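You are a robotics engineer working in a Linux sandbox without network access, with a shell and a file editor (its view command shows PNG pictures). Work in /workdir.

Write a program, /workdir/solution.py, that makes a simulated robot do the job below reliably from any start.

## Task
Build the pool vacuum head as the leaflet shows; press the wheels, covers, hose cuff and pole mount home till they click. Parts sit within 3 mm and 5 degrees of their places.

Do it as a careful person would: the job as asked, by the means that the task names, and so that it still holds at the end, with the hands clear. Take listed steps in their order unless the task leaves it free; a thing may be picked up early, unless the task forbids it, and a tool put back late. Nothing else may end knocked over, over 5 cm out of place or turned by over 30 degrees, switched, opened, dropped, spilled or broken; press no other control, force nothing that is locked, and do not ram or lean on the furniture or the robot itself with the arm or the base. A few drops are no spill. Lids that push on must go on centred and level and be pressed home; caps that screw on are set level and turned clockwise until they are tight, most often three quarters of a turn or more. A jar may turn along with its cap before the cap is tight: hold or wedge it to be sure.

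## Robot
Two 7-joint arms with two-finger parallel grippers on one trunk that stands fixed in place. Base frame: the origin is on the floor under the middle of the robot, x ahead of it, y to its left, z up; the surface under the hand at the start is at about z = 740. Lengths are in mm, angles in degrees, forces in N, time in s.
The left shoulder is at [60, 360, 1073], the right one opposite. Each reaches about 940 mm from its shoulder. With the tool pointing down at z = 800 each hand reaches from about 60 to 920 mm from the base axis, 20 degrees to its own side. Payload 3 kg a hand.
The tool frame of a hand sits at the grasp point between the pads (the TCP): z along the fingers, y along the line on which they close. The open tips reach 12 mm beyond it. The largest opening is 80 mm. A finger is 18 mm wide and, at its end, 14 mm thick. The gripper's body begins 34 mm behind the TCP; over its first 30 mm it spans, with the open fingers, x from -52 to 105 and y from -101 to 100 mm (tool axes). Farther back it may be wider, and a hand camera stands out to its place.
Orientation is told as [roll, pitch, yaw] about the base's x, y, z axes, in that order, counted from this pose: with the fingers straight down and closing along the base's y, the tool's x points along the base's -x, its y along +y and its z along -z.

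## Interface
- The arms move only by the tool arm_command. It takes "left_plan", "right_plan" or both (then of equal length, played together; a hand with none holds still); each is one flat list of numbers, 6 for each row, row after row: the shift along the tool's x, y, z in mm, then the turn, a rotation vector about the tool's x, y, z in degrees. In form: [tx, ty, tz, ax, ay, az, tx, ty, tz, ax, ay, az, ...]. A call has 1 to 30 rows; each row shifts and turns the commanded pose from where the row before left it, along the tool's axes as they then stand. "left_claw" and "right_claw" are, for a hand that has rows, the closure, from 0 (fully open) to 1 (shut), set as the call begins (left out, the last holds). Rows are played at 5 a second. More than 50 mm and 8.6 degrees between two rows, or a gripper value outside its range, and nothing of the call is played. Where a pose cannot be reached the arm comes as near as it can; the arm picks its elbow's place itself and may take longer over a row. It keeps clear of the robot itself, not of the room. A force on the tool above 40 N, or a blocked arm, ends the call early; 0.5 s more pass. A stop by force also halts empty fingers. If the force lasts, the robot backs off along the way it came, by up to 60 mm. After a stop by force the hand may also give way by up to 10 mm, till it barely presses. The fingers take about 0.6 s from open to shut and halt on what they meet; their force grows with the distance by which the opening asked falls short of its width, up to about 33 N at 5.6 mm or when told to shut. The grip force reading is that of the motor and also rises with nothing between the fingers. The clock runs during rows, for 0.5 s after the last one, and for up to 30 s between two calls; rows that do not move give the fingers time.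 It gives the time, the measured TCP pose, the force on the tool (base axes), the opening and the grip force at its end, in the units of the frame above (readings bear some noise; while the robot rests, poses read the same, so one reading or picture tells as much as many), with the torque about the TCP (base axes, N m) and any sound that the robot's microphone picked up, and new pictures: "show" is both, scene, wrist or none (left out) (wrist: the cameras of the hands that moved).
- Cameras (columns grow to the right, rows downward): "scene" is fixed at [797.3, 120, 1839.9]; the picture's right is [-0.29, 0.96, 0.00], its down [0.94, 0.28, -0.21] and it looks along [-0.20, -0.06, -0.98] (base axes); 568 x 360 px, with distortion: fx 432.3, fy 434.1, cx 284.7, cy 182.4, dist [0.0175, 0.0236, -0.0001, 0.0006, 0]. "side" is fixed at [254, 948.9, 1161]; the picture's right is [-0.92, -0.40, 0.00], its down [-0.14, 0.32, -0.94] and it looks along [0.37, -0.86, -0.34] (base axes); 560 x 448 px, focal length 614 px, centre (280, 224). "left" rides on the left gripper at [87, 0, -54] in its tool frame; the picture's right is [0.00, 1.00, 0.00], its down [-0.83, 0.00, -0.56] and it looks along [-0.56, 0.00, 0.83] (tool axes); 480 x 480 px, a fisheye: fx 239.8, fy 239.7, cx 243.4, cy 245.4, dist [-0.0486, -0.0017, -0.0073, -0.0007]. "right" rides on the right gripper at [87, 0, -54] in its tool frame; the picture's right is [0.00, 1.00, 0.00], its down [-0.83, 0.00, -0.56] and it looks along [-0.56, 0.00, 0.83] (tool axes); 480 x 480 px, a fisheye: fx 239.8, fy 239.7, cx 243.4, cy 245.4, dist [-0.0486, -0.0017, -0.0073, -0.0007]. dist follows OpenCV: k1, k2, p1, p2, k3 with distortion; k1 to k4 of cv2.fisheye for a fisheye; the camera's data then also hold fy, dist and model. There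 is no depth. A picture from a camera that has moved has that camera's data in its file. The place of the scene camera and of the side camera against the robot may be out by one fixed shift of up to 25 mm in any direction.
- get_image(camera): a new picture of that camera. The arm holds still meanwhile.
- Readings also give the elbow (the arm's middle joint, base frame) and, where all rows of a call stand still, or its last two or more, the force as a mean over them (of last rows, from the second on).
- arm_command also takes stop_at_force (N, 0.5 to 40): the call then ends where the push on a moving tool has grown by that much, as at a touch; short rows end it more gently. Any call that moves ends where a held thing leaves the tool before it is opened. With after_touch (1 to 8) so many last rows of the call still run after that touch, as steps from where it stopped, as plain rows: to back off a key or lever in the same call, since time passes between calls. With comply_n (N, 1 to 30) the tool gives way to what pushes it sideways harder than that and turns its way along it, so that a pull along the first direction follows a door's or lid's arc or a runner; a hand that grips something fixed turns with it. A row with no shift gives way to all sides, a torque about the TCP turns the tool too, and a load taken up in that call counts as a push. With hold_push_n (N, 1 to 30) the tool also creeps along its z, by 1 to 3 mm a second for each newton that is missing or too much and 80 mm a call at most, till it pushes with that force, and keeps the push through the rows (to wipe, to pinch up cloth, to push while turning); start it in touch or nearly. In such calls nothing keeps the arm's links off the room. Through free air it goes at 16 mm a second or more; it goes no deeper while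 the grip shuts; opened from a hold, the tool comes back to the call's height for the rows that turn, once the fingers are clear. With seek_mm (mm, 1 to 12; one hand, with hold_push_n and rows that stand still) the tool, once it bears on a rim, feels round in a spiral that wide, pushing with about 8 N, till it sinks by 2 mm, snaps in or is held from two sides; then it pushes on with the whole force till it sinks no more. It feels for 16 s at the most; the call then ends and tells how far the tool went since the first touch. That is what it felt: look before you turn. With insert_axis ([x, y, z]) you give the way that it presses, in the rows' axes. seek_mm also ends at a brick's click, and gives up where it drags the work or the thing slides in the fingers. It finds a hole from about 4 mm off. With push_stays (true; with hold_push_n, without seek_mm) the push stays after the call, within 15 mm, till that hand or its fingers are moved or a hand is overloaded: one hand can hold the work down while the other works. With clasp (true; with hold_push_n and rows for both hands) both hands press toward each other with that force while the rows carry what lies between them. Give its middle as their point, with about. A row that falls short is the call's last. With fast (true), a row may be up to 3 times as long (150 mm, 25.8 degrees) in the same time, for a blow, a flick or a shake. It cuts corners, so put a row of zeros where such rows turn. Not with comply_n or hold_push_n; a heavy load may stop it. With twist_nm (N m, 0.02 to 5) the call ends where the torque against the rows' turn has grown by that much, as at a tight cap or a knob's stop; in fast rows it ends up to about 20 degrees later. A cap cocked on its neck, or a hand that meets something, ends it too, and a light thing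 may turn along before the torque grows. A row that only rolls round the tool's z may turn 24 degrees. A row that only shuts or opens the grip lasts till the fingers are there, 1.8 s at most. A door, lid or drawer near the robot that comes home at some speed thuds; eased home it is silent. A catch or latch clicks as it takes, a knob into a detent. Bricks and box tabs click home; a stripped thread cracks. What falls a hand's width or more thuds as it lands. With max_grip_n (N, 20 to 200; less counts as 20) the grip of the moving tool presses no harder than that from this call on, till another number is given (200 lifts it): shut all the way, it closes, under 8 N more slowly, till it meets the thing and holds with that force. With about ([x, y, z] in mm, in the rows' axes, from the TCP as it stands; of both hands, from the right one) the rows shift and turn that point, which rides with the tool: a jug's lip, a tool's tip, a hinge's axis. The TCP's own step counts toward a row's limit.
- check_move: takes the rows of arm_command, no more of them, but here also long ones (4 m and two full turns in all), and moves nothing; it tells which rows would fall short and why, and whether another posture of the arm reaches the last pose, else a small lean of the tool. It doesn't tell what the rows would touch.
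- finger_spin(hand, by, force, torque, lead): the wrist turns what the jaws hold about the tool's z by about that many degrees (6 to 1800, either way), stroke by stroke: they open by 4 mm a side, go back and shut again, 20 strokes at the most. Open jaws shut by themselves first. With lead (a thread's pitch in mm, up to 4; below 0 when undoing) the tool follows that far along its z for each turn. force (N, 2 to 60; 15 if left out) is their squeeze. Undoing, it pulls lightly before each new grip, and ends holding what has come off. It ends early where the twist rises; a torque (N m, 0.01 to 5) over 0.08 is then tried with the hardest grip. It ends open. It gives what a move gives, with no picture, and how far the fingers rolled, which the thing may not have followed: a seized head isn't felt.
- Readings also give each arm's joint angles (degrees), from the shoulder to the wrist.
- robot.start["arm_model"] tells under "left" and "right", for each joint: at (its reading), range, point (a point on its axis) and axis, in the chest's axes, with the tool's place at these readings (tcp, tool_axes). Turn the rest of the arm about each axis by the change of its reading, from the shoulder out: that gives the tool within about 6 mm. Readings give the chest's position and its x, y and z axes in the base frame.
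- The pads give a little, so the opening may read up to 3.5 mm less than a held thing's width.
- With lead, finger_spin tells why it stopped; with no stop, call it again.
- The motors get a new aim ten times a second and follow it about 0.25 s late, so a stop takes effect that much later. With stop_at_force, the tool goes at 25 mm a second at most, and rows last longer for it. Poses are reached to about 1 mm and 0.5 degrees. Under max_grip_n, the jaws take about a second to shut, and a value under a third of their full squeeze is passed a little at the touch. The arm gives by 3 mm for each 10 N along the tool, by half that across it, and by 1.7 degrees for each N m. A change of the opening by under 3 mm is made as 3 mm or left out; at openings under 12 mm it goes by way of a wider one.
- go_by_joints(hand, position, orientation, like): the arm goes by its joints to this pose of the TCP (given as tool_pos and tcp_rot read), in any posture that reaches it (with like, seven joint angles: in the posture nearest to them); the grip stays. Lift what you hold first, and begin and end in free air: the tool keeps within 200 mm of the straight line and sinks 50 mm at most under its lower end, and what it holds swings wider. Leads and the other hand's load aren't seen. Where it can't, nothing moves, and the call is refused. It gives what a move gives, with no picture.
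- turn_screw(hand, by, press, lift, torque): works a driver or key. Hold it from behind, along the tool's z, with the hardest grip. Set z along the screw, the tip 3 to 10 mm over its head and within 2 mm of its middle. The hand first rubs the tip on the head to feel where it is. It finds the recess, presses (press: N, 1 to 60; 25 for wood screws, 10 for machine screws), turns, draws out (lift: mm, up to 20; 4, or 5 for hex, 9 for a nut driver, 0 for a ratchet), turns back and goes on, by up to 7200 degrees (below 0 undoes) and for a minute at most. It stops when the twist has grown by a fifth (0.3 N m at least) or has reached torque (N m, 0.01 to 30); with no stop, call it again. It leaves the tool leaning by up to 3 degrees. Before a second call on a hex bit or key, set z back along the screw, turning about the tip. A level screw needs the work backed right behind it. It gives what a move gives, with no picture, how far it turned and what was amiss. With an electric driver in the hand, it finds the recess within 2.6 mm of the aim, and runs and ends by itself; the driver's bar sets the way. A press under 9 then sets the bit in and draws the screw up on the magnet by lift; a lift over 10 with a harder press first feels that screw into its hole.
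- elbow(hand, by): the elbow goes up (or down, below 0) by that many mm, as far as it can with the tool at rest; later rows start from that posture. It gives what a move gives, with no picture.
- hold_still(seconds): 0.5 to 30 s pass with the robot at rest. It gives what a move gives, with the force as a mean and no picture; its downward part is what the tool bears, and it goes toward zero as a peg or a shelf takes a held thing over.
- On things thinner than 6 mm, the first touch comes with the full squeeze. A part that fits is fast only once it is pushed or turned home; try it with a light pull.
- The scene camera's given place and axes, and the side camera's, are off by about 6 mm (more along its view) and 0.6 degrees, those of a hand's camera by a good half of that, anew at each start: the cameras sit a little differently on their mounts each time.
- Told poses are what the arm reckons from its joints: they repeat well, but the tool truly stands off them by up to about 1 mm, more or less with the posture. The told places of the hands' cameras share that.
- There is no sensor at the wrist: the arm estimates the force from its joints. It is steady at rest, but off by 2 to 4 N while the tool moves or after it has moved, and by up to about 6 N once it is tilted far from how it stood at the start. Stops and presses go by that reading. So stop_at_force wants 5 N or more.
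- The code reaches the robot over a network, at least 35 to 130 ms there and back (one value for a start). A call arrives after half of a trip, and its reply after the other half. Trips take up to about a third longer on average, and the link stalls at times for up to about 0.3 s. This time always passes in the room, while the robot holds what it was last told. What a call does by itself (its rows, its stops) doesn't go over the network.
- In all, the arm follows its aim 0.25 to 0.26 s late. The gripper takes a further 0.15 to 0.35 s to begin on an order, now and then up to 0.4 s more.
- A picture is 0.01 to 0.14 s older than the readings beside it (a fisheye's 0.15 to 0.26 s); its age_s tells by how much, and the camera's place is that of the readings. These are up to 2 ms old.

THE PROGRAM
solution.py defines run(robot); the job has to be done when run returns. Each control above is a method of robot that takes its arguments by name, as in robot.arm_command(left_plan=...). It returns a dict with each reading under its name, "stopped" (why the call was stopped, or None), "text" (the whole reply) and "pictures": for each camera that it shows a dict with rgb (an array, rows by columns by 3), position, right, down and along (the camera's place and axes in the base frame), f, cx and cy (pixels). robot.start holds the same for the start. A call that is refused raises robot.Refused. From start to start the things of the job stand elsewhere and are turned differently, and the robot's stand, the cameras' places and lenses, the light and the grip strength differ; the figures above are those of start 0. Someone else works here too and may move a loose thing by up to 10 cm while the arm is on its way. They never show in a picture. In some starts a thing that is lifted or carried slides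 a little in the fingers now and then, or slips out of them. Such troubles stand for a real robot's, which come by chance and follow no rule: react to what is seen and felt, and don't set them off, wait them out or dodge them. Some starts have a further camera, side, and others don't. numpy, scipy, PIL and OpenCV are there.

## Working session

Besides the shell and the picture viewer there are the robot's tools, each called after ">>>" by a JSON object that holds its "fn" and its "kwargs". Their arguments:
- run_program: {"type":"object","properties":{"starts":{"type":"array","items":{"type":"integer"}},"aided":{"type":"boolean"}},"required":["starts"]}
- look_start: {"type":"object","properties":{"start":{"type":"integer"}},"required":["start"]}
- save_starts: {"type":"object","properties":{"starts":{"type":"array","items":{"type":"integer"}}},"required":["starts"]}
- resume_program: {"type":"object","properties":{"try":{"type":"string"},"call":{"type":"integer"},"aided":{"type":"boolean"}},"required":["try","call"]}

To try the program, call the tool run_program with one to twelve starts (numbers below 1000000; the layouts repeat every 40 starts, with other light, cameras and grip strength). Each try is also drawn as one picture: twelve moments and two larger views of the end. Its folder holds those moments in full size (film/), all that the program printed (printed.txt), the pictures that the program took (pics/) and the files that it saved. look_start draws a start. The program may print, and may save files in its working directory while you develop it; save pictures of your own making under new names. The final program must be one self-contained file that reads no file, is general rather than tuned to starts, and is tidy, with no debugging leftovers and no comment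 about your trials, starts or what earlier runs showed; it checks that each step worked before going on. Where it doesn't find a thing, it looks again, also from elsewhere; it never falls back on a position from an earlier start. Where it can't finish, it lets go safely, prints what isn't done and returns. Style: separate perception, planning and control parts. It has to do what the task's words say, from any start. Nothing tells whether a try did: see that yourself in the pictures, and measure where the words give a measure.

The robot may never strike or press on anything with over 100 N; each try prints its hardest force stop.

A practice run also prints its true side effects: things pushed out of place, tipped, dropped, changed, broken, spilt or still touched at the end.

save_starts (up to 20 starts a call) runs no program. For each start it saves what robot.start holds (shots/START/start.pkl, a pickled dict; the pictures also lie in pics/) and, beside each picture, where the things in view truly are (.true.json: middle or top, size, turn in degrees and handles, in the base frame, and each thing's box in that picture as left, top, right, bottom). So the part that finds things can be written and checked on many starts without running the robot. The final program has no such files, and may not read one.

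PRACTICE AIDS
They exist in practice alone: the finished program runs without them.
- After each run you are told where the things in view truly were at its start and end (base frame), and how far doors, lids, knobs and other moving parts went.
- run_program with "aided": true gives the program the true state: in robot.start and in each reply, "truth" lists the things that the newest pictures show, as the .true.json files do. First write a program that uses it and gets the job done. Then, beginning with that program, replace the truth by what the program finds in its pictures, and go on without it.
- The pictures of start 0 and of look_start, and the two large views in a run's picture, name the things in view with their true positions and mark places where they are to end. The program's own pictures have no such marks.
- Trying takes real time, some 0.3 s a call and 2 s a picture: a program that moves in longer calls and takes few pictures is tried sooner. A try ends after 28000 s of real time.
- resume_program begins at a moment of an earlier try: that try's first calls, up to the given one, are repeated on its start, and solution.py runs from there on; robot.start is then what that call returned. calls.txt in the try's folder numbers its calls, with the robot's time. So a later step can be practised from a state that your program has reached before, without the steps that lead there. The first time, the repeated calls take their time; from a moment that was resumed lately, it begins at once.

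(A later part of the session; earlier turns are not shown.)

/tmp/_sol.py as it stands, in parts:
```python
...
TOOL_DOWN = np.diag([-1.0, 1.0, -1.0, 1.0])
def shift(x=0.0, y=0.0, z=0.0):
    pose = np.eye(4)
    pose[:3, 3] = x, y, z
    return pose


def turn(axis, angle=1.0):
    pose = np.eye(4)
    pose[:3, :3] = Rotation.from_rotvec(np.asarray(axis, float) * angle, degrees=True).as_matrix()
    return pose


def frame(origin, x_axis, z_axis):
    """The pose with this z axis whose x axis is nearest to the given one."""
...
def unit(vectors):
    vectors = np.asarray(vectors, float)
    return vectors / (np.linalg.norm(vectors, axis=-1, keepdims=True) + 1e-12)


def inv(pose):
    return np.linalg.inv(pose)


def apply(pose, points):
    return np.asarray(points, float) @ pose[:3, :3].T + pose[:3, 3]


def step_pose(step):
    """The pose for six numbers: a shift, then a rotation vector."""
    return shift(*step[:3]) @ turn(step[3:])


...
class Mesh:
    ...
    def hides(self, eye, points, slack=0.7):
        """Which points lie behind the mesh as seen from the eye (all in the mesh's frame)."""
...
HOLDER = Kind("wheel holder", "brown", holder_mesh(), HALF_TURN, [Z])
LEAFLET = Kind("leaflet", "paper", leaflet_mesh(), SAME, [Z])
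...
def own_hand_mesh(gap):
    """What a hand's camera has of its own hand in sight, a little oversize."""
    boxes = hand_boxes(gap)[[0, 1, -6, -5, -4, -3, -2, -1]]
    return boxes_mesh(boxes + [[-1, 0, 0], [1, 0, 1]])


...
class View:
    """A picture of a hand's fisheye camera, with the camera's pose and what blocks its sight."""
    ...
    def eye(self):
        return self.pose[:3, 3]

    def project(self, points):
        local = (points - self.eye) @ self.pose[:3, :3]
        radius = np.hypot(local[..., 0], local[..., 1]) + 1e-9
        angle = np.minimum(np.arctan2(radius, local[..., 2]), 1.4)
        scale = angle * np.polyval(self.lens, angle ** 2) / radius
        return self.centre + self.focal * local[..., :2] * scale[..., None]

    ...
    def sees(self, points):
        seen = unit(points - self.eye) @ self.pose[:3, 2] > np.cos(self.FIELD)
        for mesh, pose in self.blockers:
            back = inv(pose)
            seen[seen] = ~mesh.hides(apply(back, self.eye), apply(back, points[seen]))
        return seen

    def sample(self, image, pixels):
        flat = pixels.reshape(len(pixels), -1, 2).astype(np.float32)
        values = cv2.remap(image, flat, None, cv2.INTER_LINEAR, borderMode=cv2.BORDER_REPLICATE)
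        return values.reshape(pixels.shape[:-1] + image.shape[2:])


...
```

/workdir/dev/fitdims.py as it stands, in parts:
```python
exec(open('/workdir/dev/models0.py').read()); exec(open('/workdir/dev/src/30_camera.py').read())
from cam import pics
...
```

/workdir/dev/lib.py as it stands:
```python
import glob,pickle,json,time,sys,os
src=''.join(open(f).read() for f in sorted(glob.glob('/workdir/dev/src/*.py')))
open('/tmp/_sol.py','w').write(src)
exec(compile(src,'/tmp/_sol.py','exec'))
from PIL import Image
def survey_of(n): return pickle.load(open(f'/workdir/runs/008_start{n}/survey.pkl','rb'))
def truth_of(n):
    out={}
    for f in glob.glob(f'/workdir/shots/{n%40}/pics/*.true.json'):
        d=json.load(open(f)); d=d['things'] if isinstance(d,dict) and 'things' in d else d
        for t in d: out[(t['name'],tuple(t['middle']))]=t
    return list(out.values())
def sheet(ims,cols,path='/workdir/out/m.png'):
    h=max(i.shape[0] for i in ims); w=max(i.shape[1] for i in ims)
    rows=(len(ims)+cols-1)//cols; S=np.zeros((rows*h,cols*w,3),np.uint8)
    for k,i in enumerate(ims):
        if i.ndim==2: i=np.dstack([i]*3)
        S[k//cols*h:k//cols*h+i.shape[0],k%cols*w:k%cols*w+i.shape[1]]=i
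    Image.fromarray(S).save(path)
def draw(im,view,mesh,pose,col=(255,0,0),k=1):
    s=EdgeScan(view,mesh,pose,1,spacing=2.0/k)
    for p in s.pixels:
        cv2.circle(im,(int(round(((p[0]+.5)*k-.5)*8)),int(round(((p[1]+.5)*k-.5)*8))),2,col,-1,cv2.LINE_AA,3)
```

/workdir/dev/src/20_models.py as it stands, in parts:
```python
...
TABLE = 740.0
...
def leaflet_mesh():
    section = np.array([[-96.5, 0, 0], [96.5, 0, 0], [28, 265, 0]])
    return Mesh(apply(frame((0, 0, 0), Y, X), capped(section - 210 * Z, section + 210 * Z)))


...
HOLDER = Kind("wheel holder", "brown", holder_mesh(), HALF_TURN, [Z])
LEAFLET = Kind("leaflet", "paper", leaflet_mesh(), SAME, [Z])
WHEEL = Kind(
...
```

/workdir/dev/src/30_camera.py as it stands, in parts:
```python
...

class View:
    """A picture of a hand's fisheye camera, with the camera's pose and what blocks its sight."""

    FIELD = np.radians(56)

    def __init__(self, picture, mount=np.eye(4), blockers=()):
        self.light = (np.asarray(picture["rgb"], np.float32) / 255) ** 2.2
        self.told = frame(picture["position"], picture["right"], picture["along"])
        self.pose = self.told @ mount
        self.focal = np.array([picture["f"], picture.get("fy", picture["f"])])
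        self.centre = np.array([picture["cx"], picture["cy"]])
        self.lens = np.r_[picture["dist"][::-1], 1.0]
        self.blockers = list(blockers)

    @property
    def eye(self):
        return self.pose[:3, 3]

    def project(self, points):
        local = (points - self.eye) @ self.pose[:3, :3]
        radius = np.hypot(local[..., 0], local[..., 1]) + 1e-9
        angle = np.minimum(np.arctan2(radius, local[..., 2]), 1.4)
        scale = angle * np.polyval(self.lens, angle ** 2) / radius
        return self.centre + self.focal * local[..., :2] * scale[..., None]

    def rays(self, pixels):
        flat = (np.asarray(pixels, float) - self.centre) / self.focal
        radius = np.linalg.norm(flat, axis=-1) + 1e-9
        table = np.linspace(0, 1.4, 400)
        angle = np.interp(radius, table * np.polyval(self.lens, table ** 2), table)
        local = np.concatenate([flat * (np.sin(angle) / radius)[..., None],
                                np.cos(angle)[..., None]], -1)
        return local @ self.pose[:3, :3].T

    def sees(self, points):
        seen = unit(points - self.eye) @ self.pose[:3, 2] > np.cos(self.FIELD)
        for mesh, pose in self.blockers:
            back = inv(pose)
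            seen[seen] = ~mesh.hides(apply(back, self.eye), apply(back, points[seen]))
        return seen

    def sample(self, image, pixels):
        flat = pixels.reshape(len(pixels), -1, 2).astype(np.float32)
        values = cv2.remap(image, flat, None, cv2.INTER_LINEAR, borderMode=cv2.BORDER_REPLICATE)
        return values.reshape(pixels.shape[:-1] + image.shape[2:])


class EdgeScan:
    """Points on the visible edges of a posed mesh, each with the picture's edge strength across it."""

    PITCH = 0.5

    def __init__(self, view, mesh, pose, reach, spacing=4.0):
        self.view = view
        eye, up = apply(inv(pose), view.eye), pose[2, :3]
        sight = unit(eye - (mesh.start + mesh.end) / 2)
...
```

View /workdir/out/m.png

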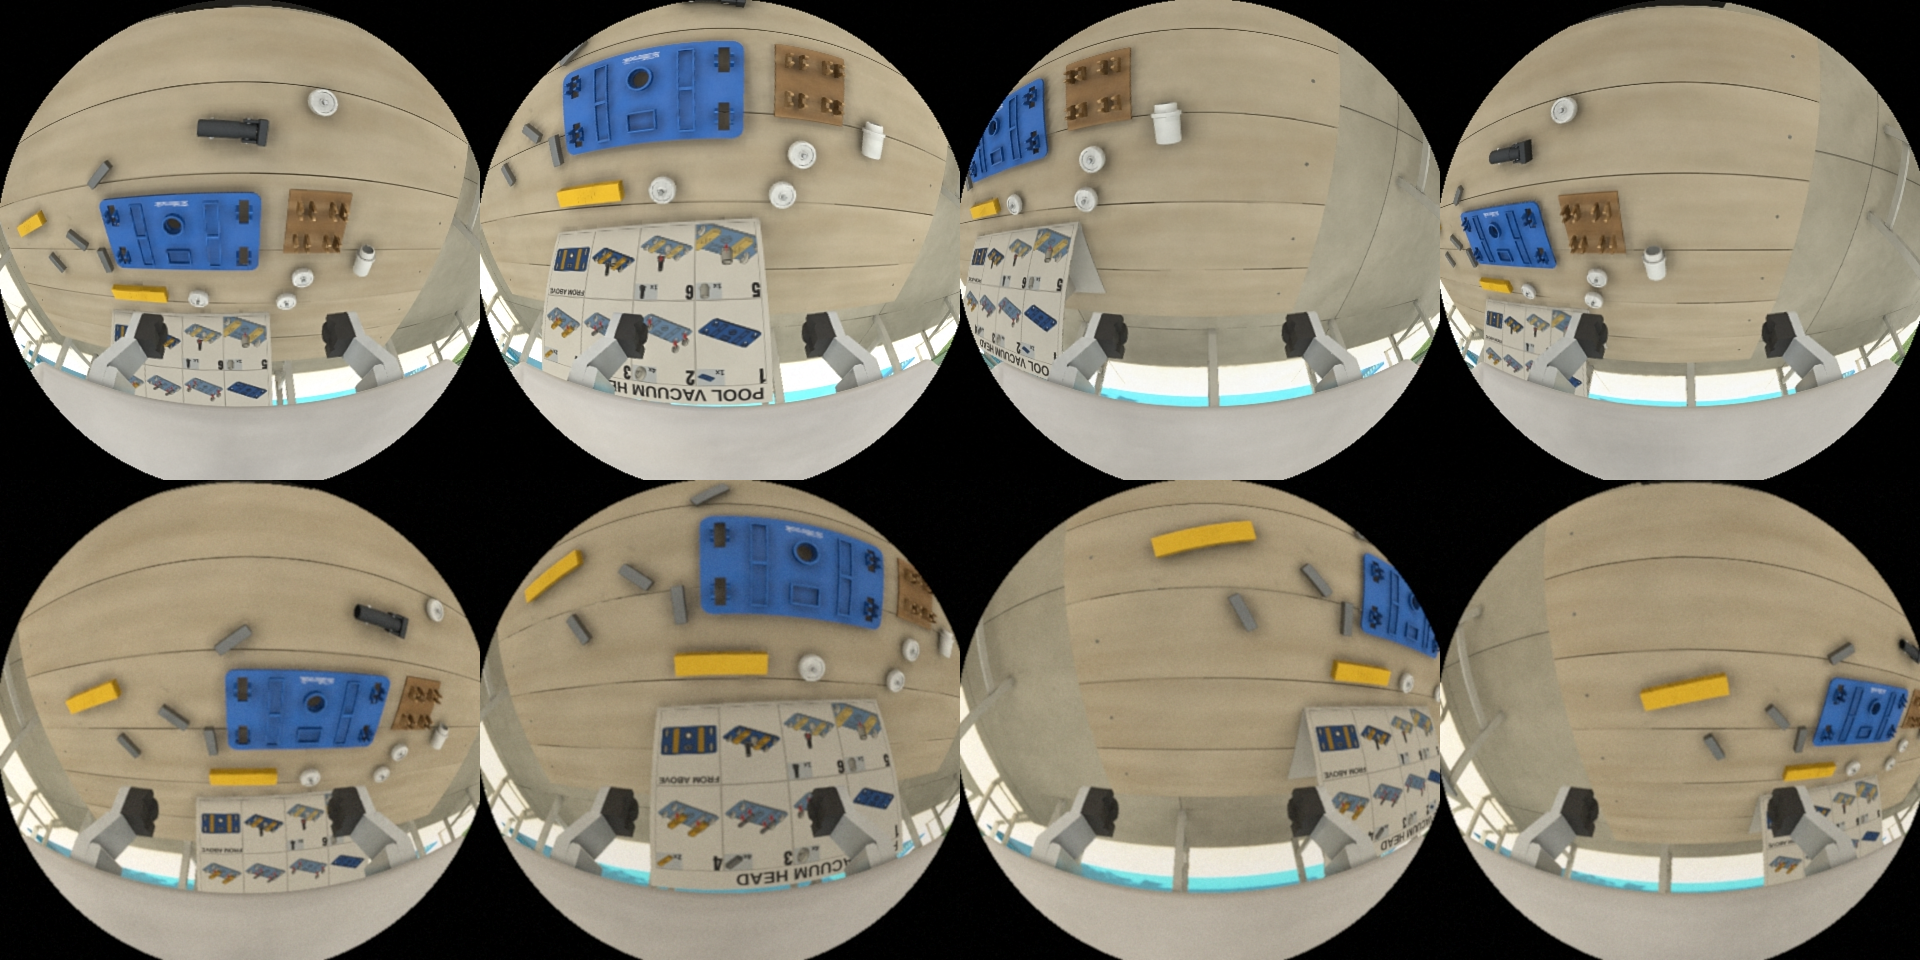

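```bash
cd /workdir/dev; sed -i "s/tuple(t\['middle'\])/tuple(t['centre'])/" lib.py; python -c "
from lib import *
ims=[]
for n in [4, 6, 20, 22, 29, 36, 37, 39, 0, 17, 11,3]:
    st,log=survey_of(n); h,r=log[1 if n%2 else 5]; ims.append(r['pictures'][h]['rgb'])
    print(n,[ (t['centre'],t['yaw'],t['size']) for t in truth_of(n) if t['name']=='leaflet'])
sheet(ims,4)
"
```

```text
4 []
6 []
20 []
22 [([975.0, 87.0, 873.0], -76.0, [420.0, 193.0, 265.0])]
29 []
36 []
37 []
39 [([907.0, -150.0, 873.0], -87.0, [420.0, 193.0, 265.0])]
0 []
17 [([957.0, -10.0, 873.0], -94.0, [420.0, 193.0, 265.0])]
11 []
3 [([936.0, -22.0, 873.0], -87.0, [420.0, 193.0, 265.0])]
```

View /workdir/out/m.png

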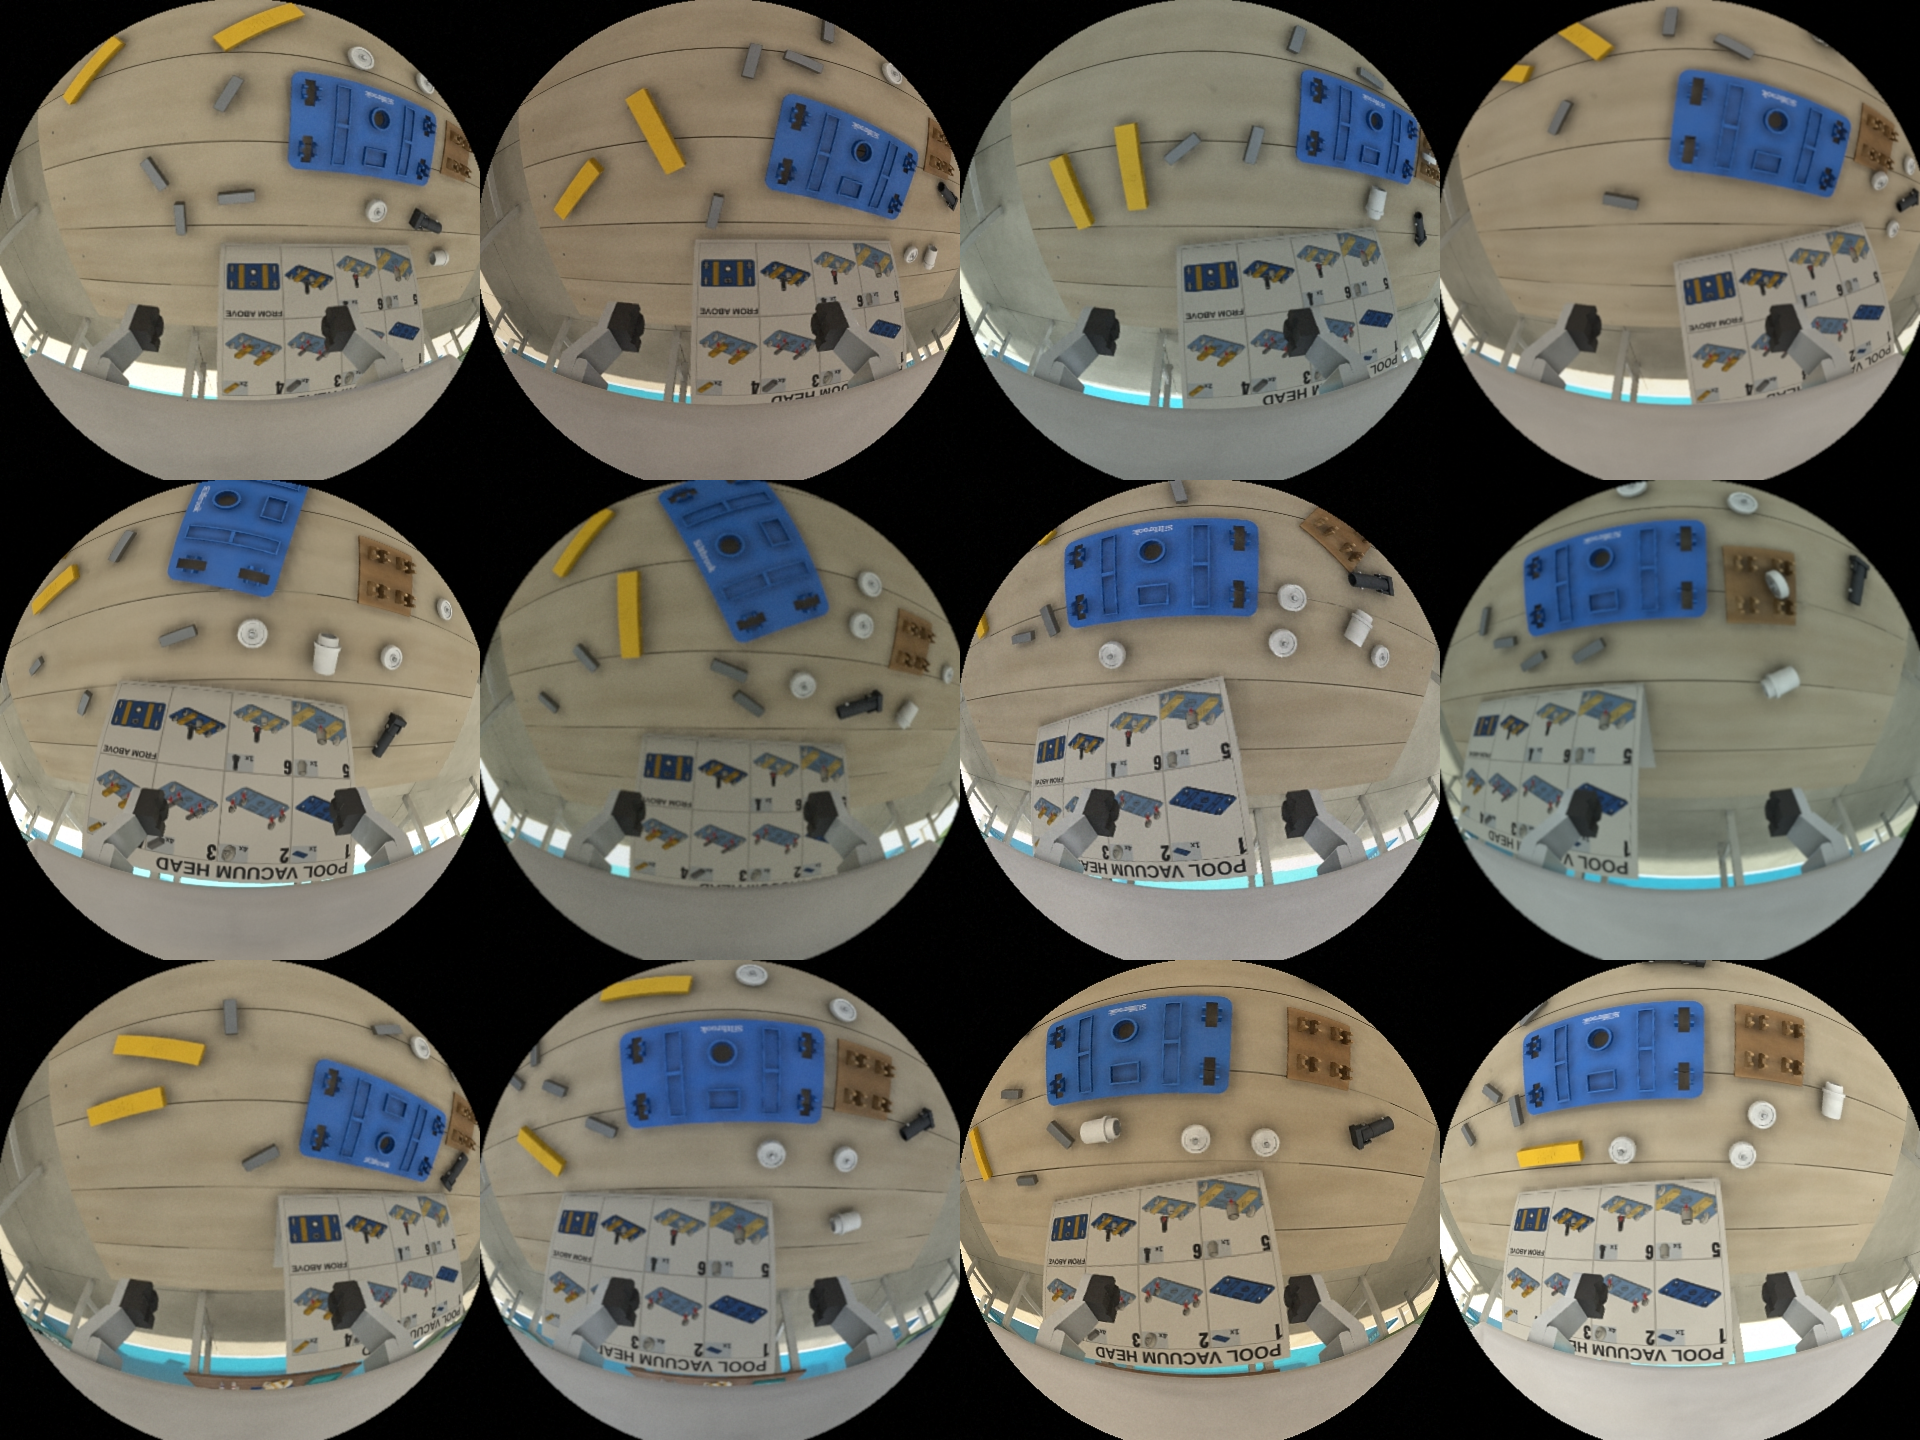

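```bash
cd /workdir/dev; cat > t.py <<'E'
from lib import *
ims=[]
for n,ks in [(3,(1,2,6)),(39,(1,5,6))]:
    st,log=survey_of(n); T={t['name']:t for t in truth_of(n)}
    for k in ks:
        h,r=log[k]; v=View(r['pictures'][h]); im=cv2.resize(r['pictures'][h]['rgb'],None,fx=1.4,fy=1.4,interpolation=cv2.INTER_CUBIC)
        for name,kind in (('leaflet',LEAFLET),('wheel holder',HOLDER)):
            t=T[name]; draw(im,v,kind.mesh,shift(*t['centre'][:2],740)@turn(Z,t['yaw']),k=1.4)
        ims.append(im)
sheet(ims,3)
E
python t.py
```

```text
(no output)
```

View /workdir/out/m.png

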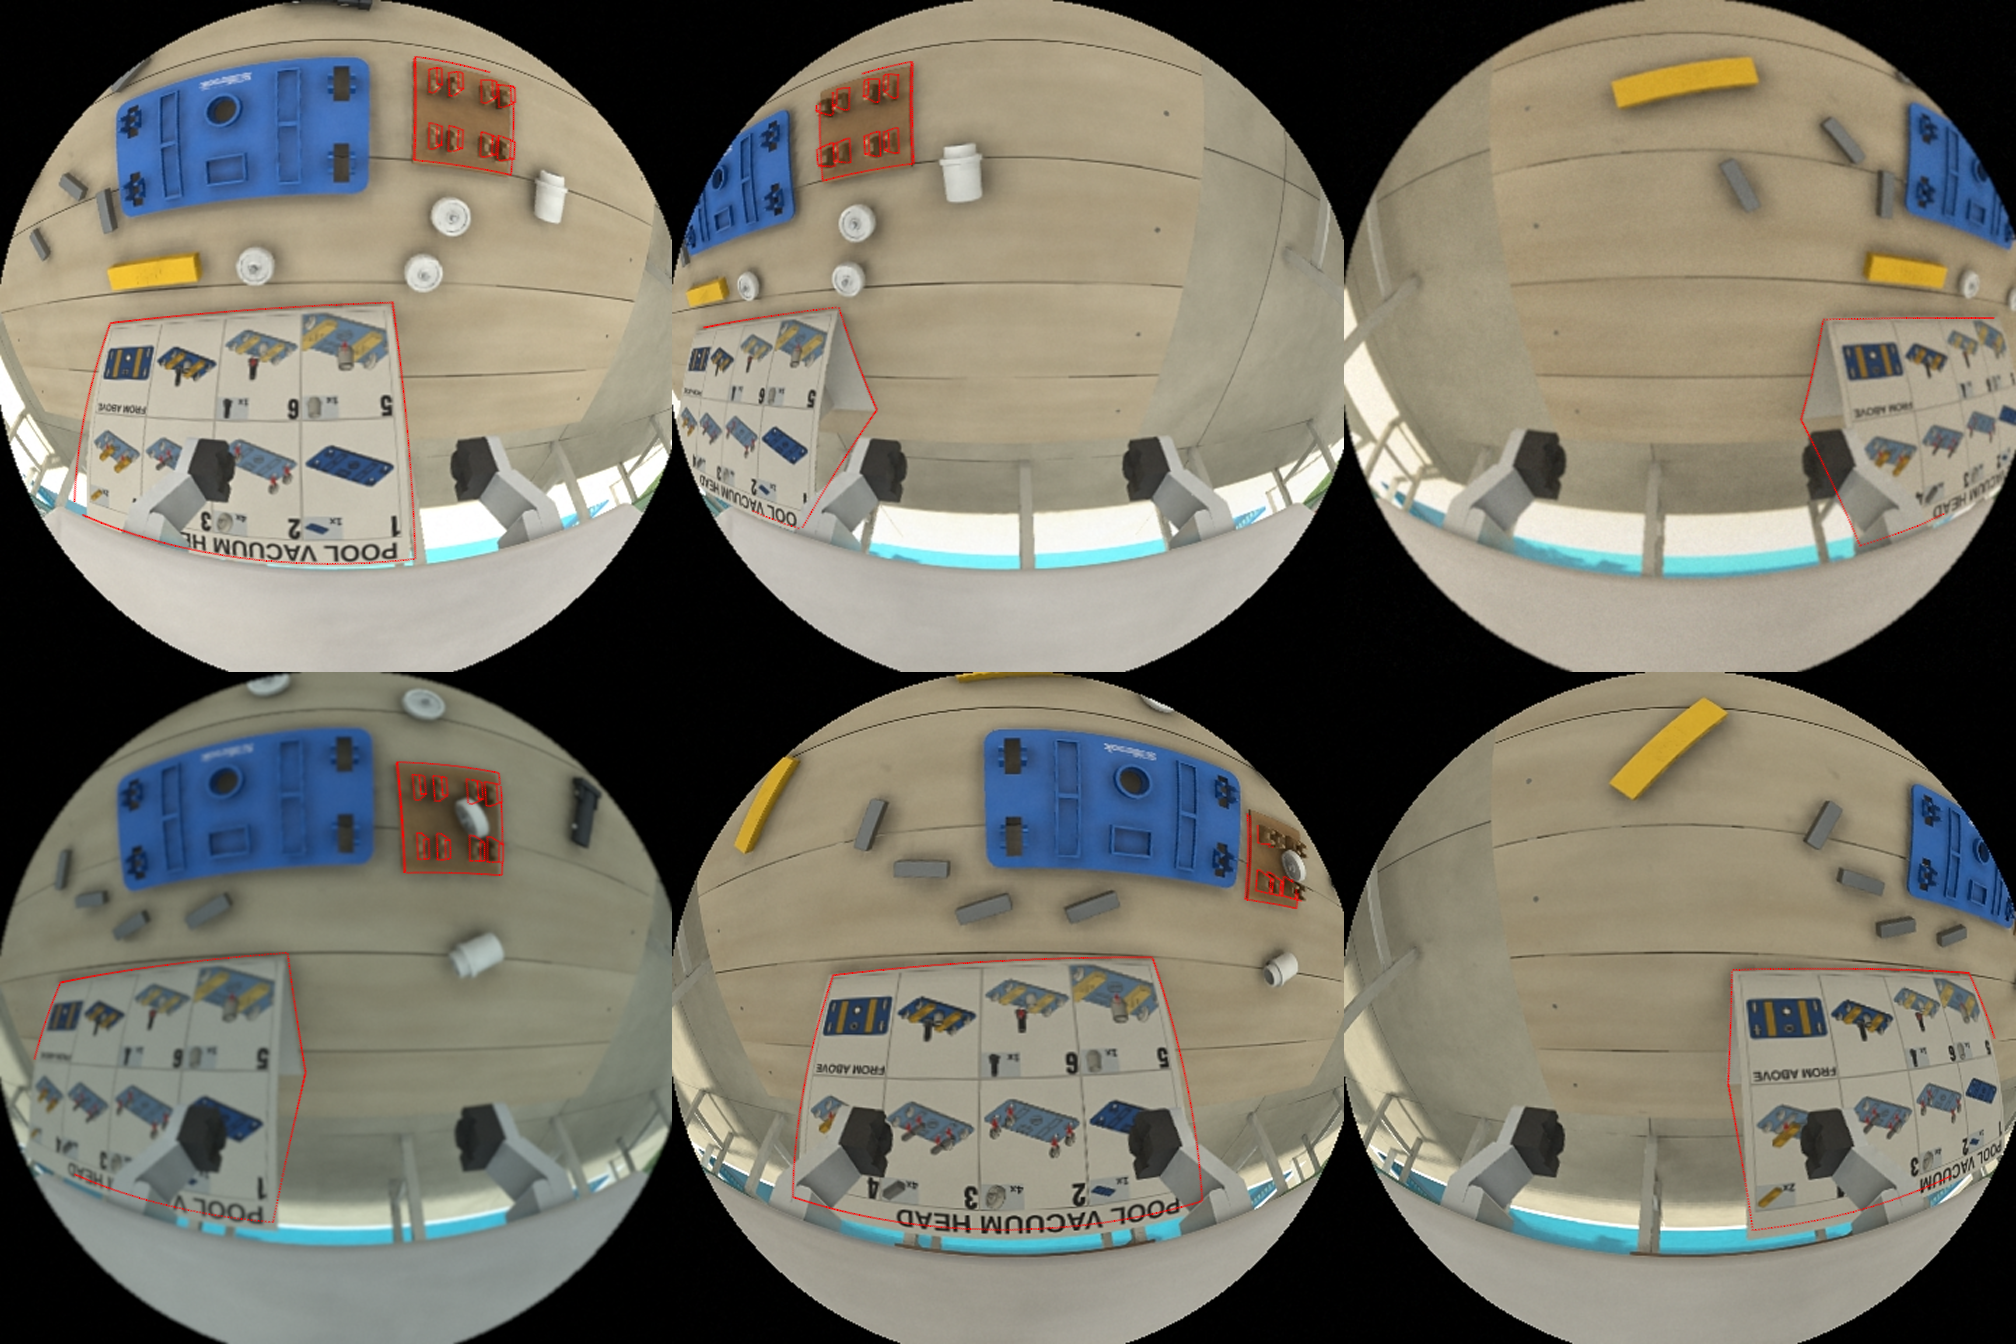

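```bash
cd /workdir/dev; cat > t.py <<'E'
from lib import *
MT={'left':step_pose(np.array([-0.91,-3.57,-7.94,-0.27,0.34,0.21])),'right':step_pose(np.array([1.6,1.68,2.8,-0.03,-0.19,0.1]))}
def tool_of(r,h): 
    T=shift(*r[h+'_tool_pos']); T[:3,:3]=Rotation.from_euler('xyz',r[h+'_tcp_rot'],degrees=True).as_matrix()@TOOL_DOWN[:3,:3]; return T
hm=own_hand_mesh(80)
ims=[]
for n in (3,39,22,17):
    st,log=survey_of(n); t={t['name']:t for t in truth_of(n)}['leaflet']
    P=shift(*t['centre'][:2],740)@turn(Z,t['yaw'])
    views=[View(r['pictures'][h],MT[h] if n==3 else np.eye(4),[(hm,tool_of(r,h))]) for h,r in log]
    best=None
    for y0,ridge in itertools.product((-100,-96.5,-92),(10,20,28,35,42,50,60)):
        d=unit([0,ridge-y0,265]); u,s=np.meshgrid(np.arange(-220,220,2.),np.arange(310,-10,-2.))
        pts=apply(P,(u[...,None]*X+s[...,None]*d+y0*Y).reshape(-1,3))
        S=[]
        for v in views:
            c=v.sample(v.light**(1/2.2),v.project(pts).reshape(u.shape+(2,))); m=v.sees(pts).reshape(u.shape)
            c=c/np.median(c[m],0) if m.any() else c
            c[~m]=np.nan; S.append(c)
        S=np.array(S)
        with warnings.catch_warnings():
            warnings.simplefilter('ignore'); e=np.nanmean(np.nanvar(S[:,15:-8,8:-8],0)); m=np.nanmedian(S,0)
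        if best is None or e<best[0]: best=(e,y0,ridge,m)
    print(n,best[:3]); ims.append(cv2.resize(np.clip(np.nan_to_num(best[3])*190,0,255).astype(np.uint8),None,fx=4,fy=4,interpolation=cv2.INTER_CUBIC))
sheet(ims,2)
E
time python t.py
```

```text
3 (np.float32(0.0011770496), -100, 50)
39 (np.float32(0.003720945), -100, 50)
22 (np.float32(0.0035347333), -100, 50)
17 (np.float32(0.007908432), -96.5, 50)
real	0m12.371s
user	0m23.439s
sys	0m0.151s
```

View /workdir/out/m.png

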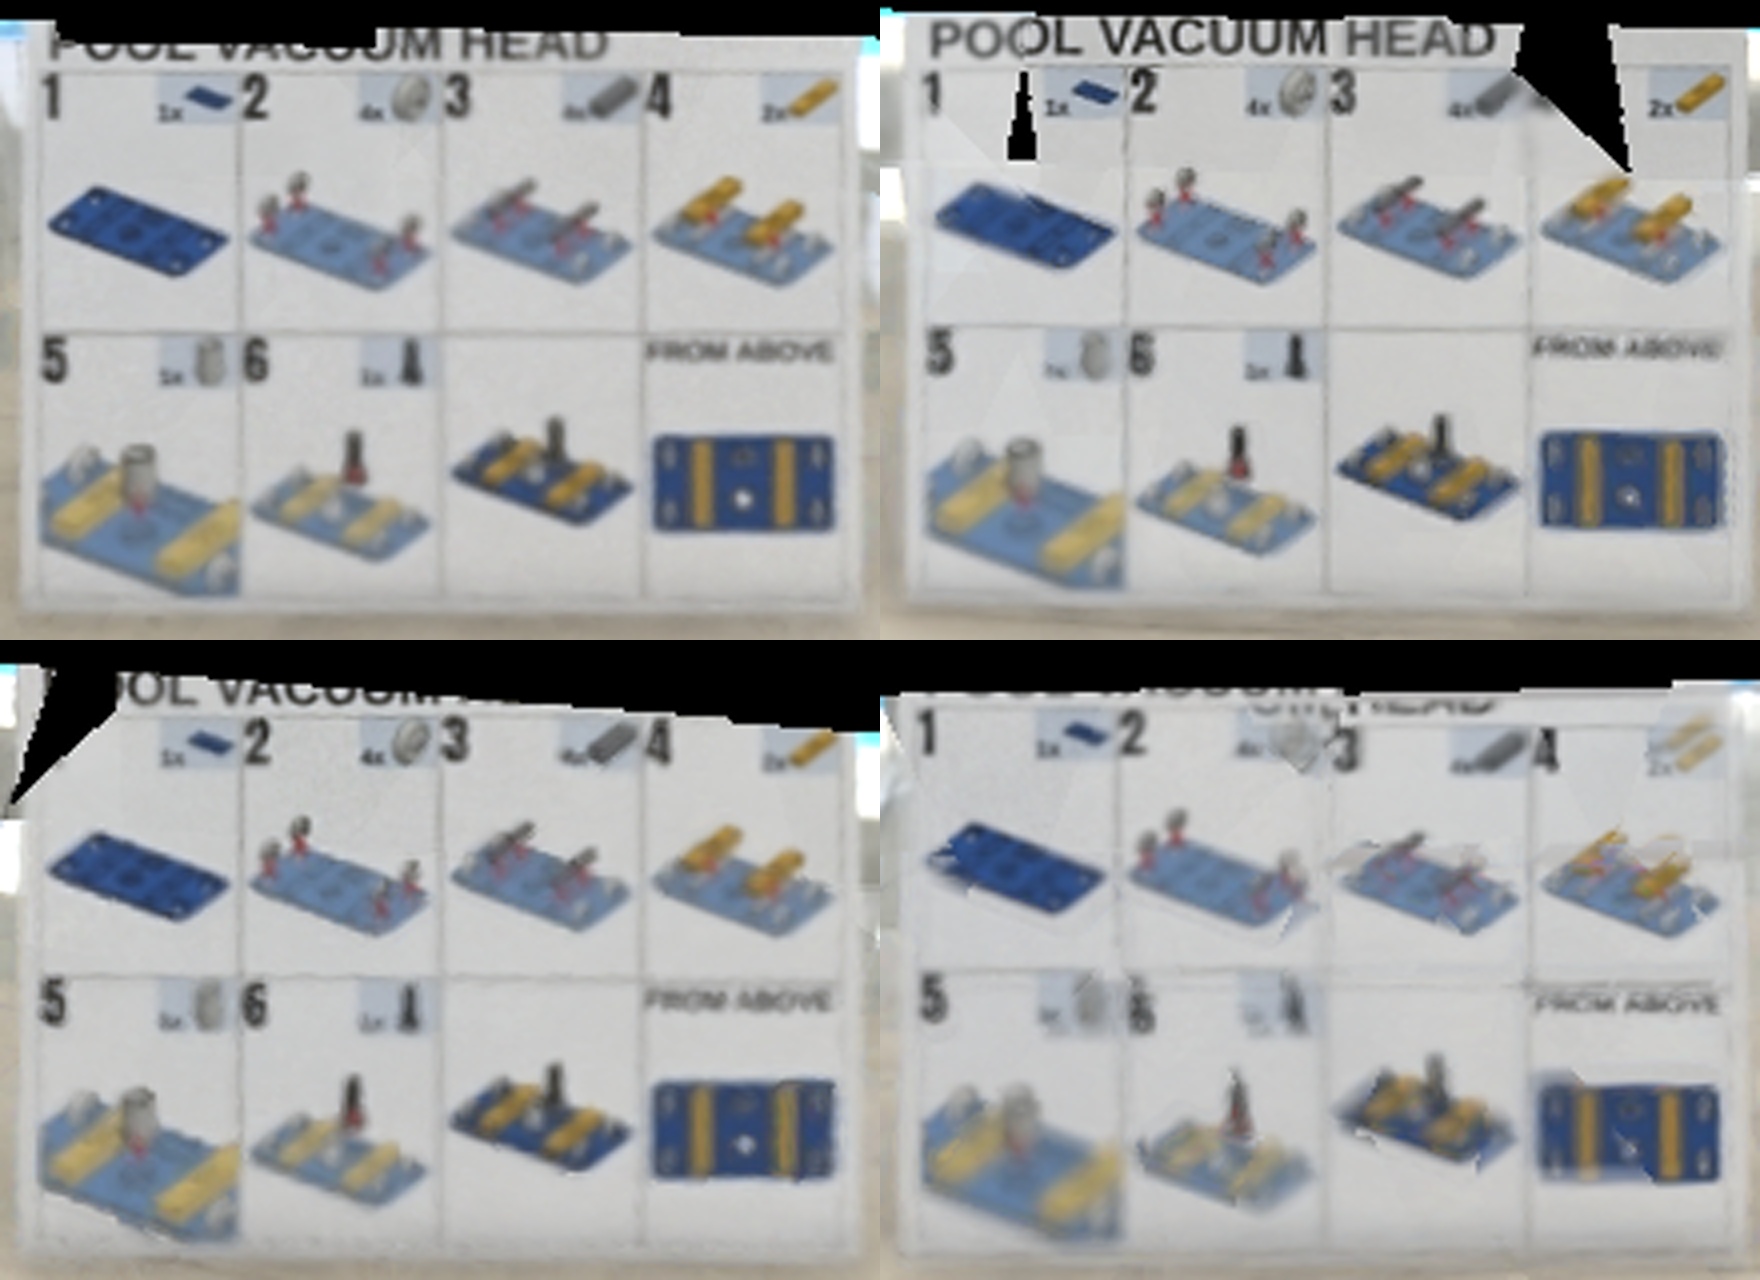

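```bash
cd /workdir/dev; python - <<'E'
import re
p='src/20_models.py'; s=open(p).read()
s=s.replace('''    section = np.array([[-96.5, 0, 0], [96.5, 0, 0], [28, 265, 0]])''','''    section = np.array([[-98, 0, 0], [96.5, 0, 0], [54, 265, 0]])''')
open(p,'w').write(s)
p='src/30_camera.py'; s=open(p).read()
old=s[s.index('class View:'):s.index('class EdgeScan:')]
new='''class View:
    """A picture of a hand's fisheye camera, with the camera's pose and what blocks its sight."""

    FIELD = np.radians(56)

    def __init__(self, picture, mount=np.eye(4), blockers=()):
        self.rgb = np.asarray(picture["rgb"], np.float32)
        self.light = (self.rgb / 255) ** 2.2
        self.told = frame(picture["position"], picture["right"], picture["along"])
        self.pose = self.told @ mount
        self.focal = np.array([picture["f"], picture.get("fy", picture["f"])])
        self.centre = np.array([picture["cx"], picture["cy"]])
        self.lens = np.r_[picture["dist"][::-1], 1.0]
        self.blockers = list(blockers)

    @property
    def eye(self):
        return self.pose[:3, 3]

    def project(self, points):
        local = (points - self.eye) @ self.pose[:3, :3]
        radius = np.hypot(local[..., 0], local[..., 1]) + 1e-9
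        angle = np.minimum(np.arctan2(radius, local[..., 2]), 1.4)
        scale = angle * np.polyval(self.lens, angle ** 2) / radius
        return self.centre + self.focal * local[..., :2] * scale[..., None]

    def sees(self, points):
        seen = unit(points - self.eye) @ self.pose[:3, 2] > np.cos(self.FIELD)
        for mesh, pose in self.blockers:
            back = inv(pose)
            seen[seen] = ~mesh.hides(apply(back, self.eye), apply(back, points[seen]))
        return seen

    def sample(self, image, pixels):
        flat = pixels.reshape(len(pixels), -1, 2).astype(np.float32)
        values = cv2.remap(image, flat, None, cv2.INTER_LINEAR, borderMode=cv2.BORDER_REPLICATE)
        return values.reshape(pixels.shape[:-1] + image.shape[2:])

    @cached_property
    def colours(self):
        """For each colour a picture of how much each pixel has it, judged against the table top."""
        red, green, blue = np.log(cv2.GaussianBlur(self.rgb, (0, 0), 0.8) + 4).transpose(2, 0, 1)
        light, warm = (red + green + blue) / 3, red - blue
        around = self.eye * [1, 1, 0] + TABLE * Z + plane_points(-350, 350, -350, 350, 10).reshape(-1, 3)
        pixels = self.project(around[self.sees(around)])
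        tints = self.sample(warm, pixels)
        tints = tints[(tints > 0.06) & (tints < 0.6)]
        warm = warm - (np.median(tints) if len(tints) else 0.25)
        bare = (np.abs(warm) < 0.07) * (light > 3.5).astype(np.float32)
        usual = np.median(self.sample(light, pixels))
        light = light - ((cv2.GaussianBlur(light * bare, (0, 0), 25) + 1e-3 * usual)
                         / (cv2.GaussianBlur(bare, (0, 0), 25) + 1e-3))
        plain = ramp(warm, -0.07, -0.13) * ramp(warm, -0.75, -0.55)
        return {"blue": ramp(warm, -0.6, -0.8), "yellow": ramp(warm, 0.65, 0.85),
                "brown": ramp(warm, 0.13, 0.23) * ramp(warm, 0.85, 0.65),
                "white": plain * ramp(light, -0.1, 0.1),
                "grey": plain * ramp(light, 0.2, 0.05) * ramp(light, -0.85, -0.65),
                "black": ramp(warm, 0.05, -0.08) * ramp(warm, -0.75, -0.55) * ramp(light, -0.45, -0.65),
                "print": ramp(warm, -0.25, -0.5)}


def ramp(values, none, full):
    return np.clip((values - none) / (full - none), 0, 1).astype(np.float32)


def plane_points(x_from, x_to, y_from, y_to, pitch):
    x, y = np.meshgrid(np.arange(x_from, x_to, pitch), np.arange(y_from, y_to, pitch))
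    return np.dstack([x, y, 0 * x]).astype(float)


'''
s=s.replace(old,new); open(p,'w').write(s)
p='src/20_models.py'; s=open(p).read(); s=s.replace('"leaflet", "paper"','"leaflet", "print"'); open(p,'w').write(s)
E
cat >> lib.py <<'E'
MT={'left':step_pose(np.array([-0.91,-3.57,-7.94,-0.27,0.34,0.21])),'right':step_pose(np.array([1.6,1.68,2.8,-0.03,-0.19,0.1]))}
def tool_of(r,h): 
    T=shift(*r[h+'_tool_pos']); T[:3,:3]=Rotation.from_euler('xyz',r[h+'_tcp_rot'],degrees=True).as_matrix()@TOOL_DOWN[:3,:3]; return T
def view_of(h,r,mount=np.eye(4)): return View(r['pictures'][h],mount,[(own_hand_mesh(r[h+'_finger_gap']),tool_of(r,h))])
def paint(v):
    cols={'blue':(0,0,255),'yellow':(255,255,0),'brown':(160,80,0),'white':(255,255,255),'grey':(0,200,0),'black':(255,0,0),'print':(0,60,0)}
    return np.clip(sum(v.colours[c][...,None]*np.array(cols[c]) for c in cols),0,255).astype(np.uint8)
STARTS=[4, 6, 20, 22, 29, 36, 37, 39, 0, 17, 11,3]
E
python -c "
from lib import *
ims=[]
for n in STARTS:
    st,log=survey_of(n); h,r=log[1 if n%2 else 5]; ims.append(paint(view_of(h,r)))
sheet(ims,4)
"
```

```text
(no output)
```

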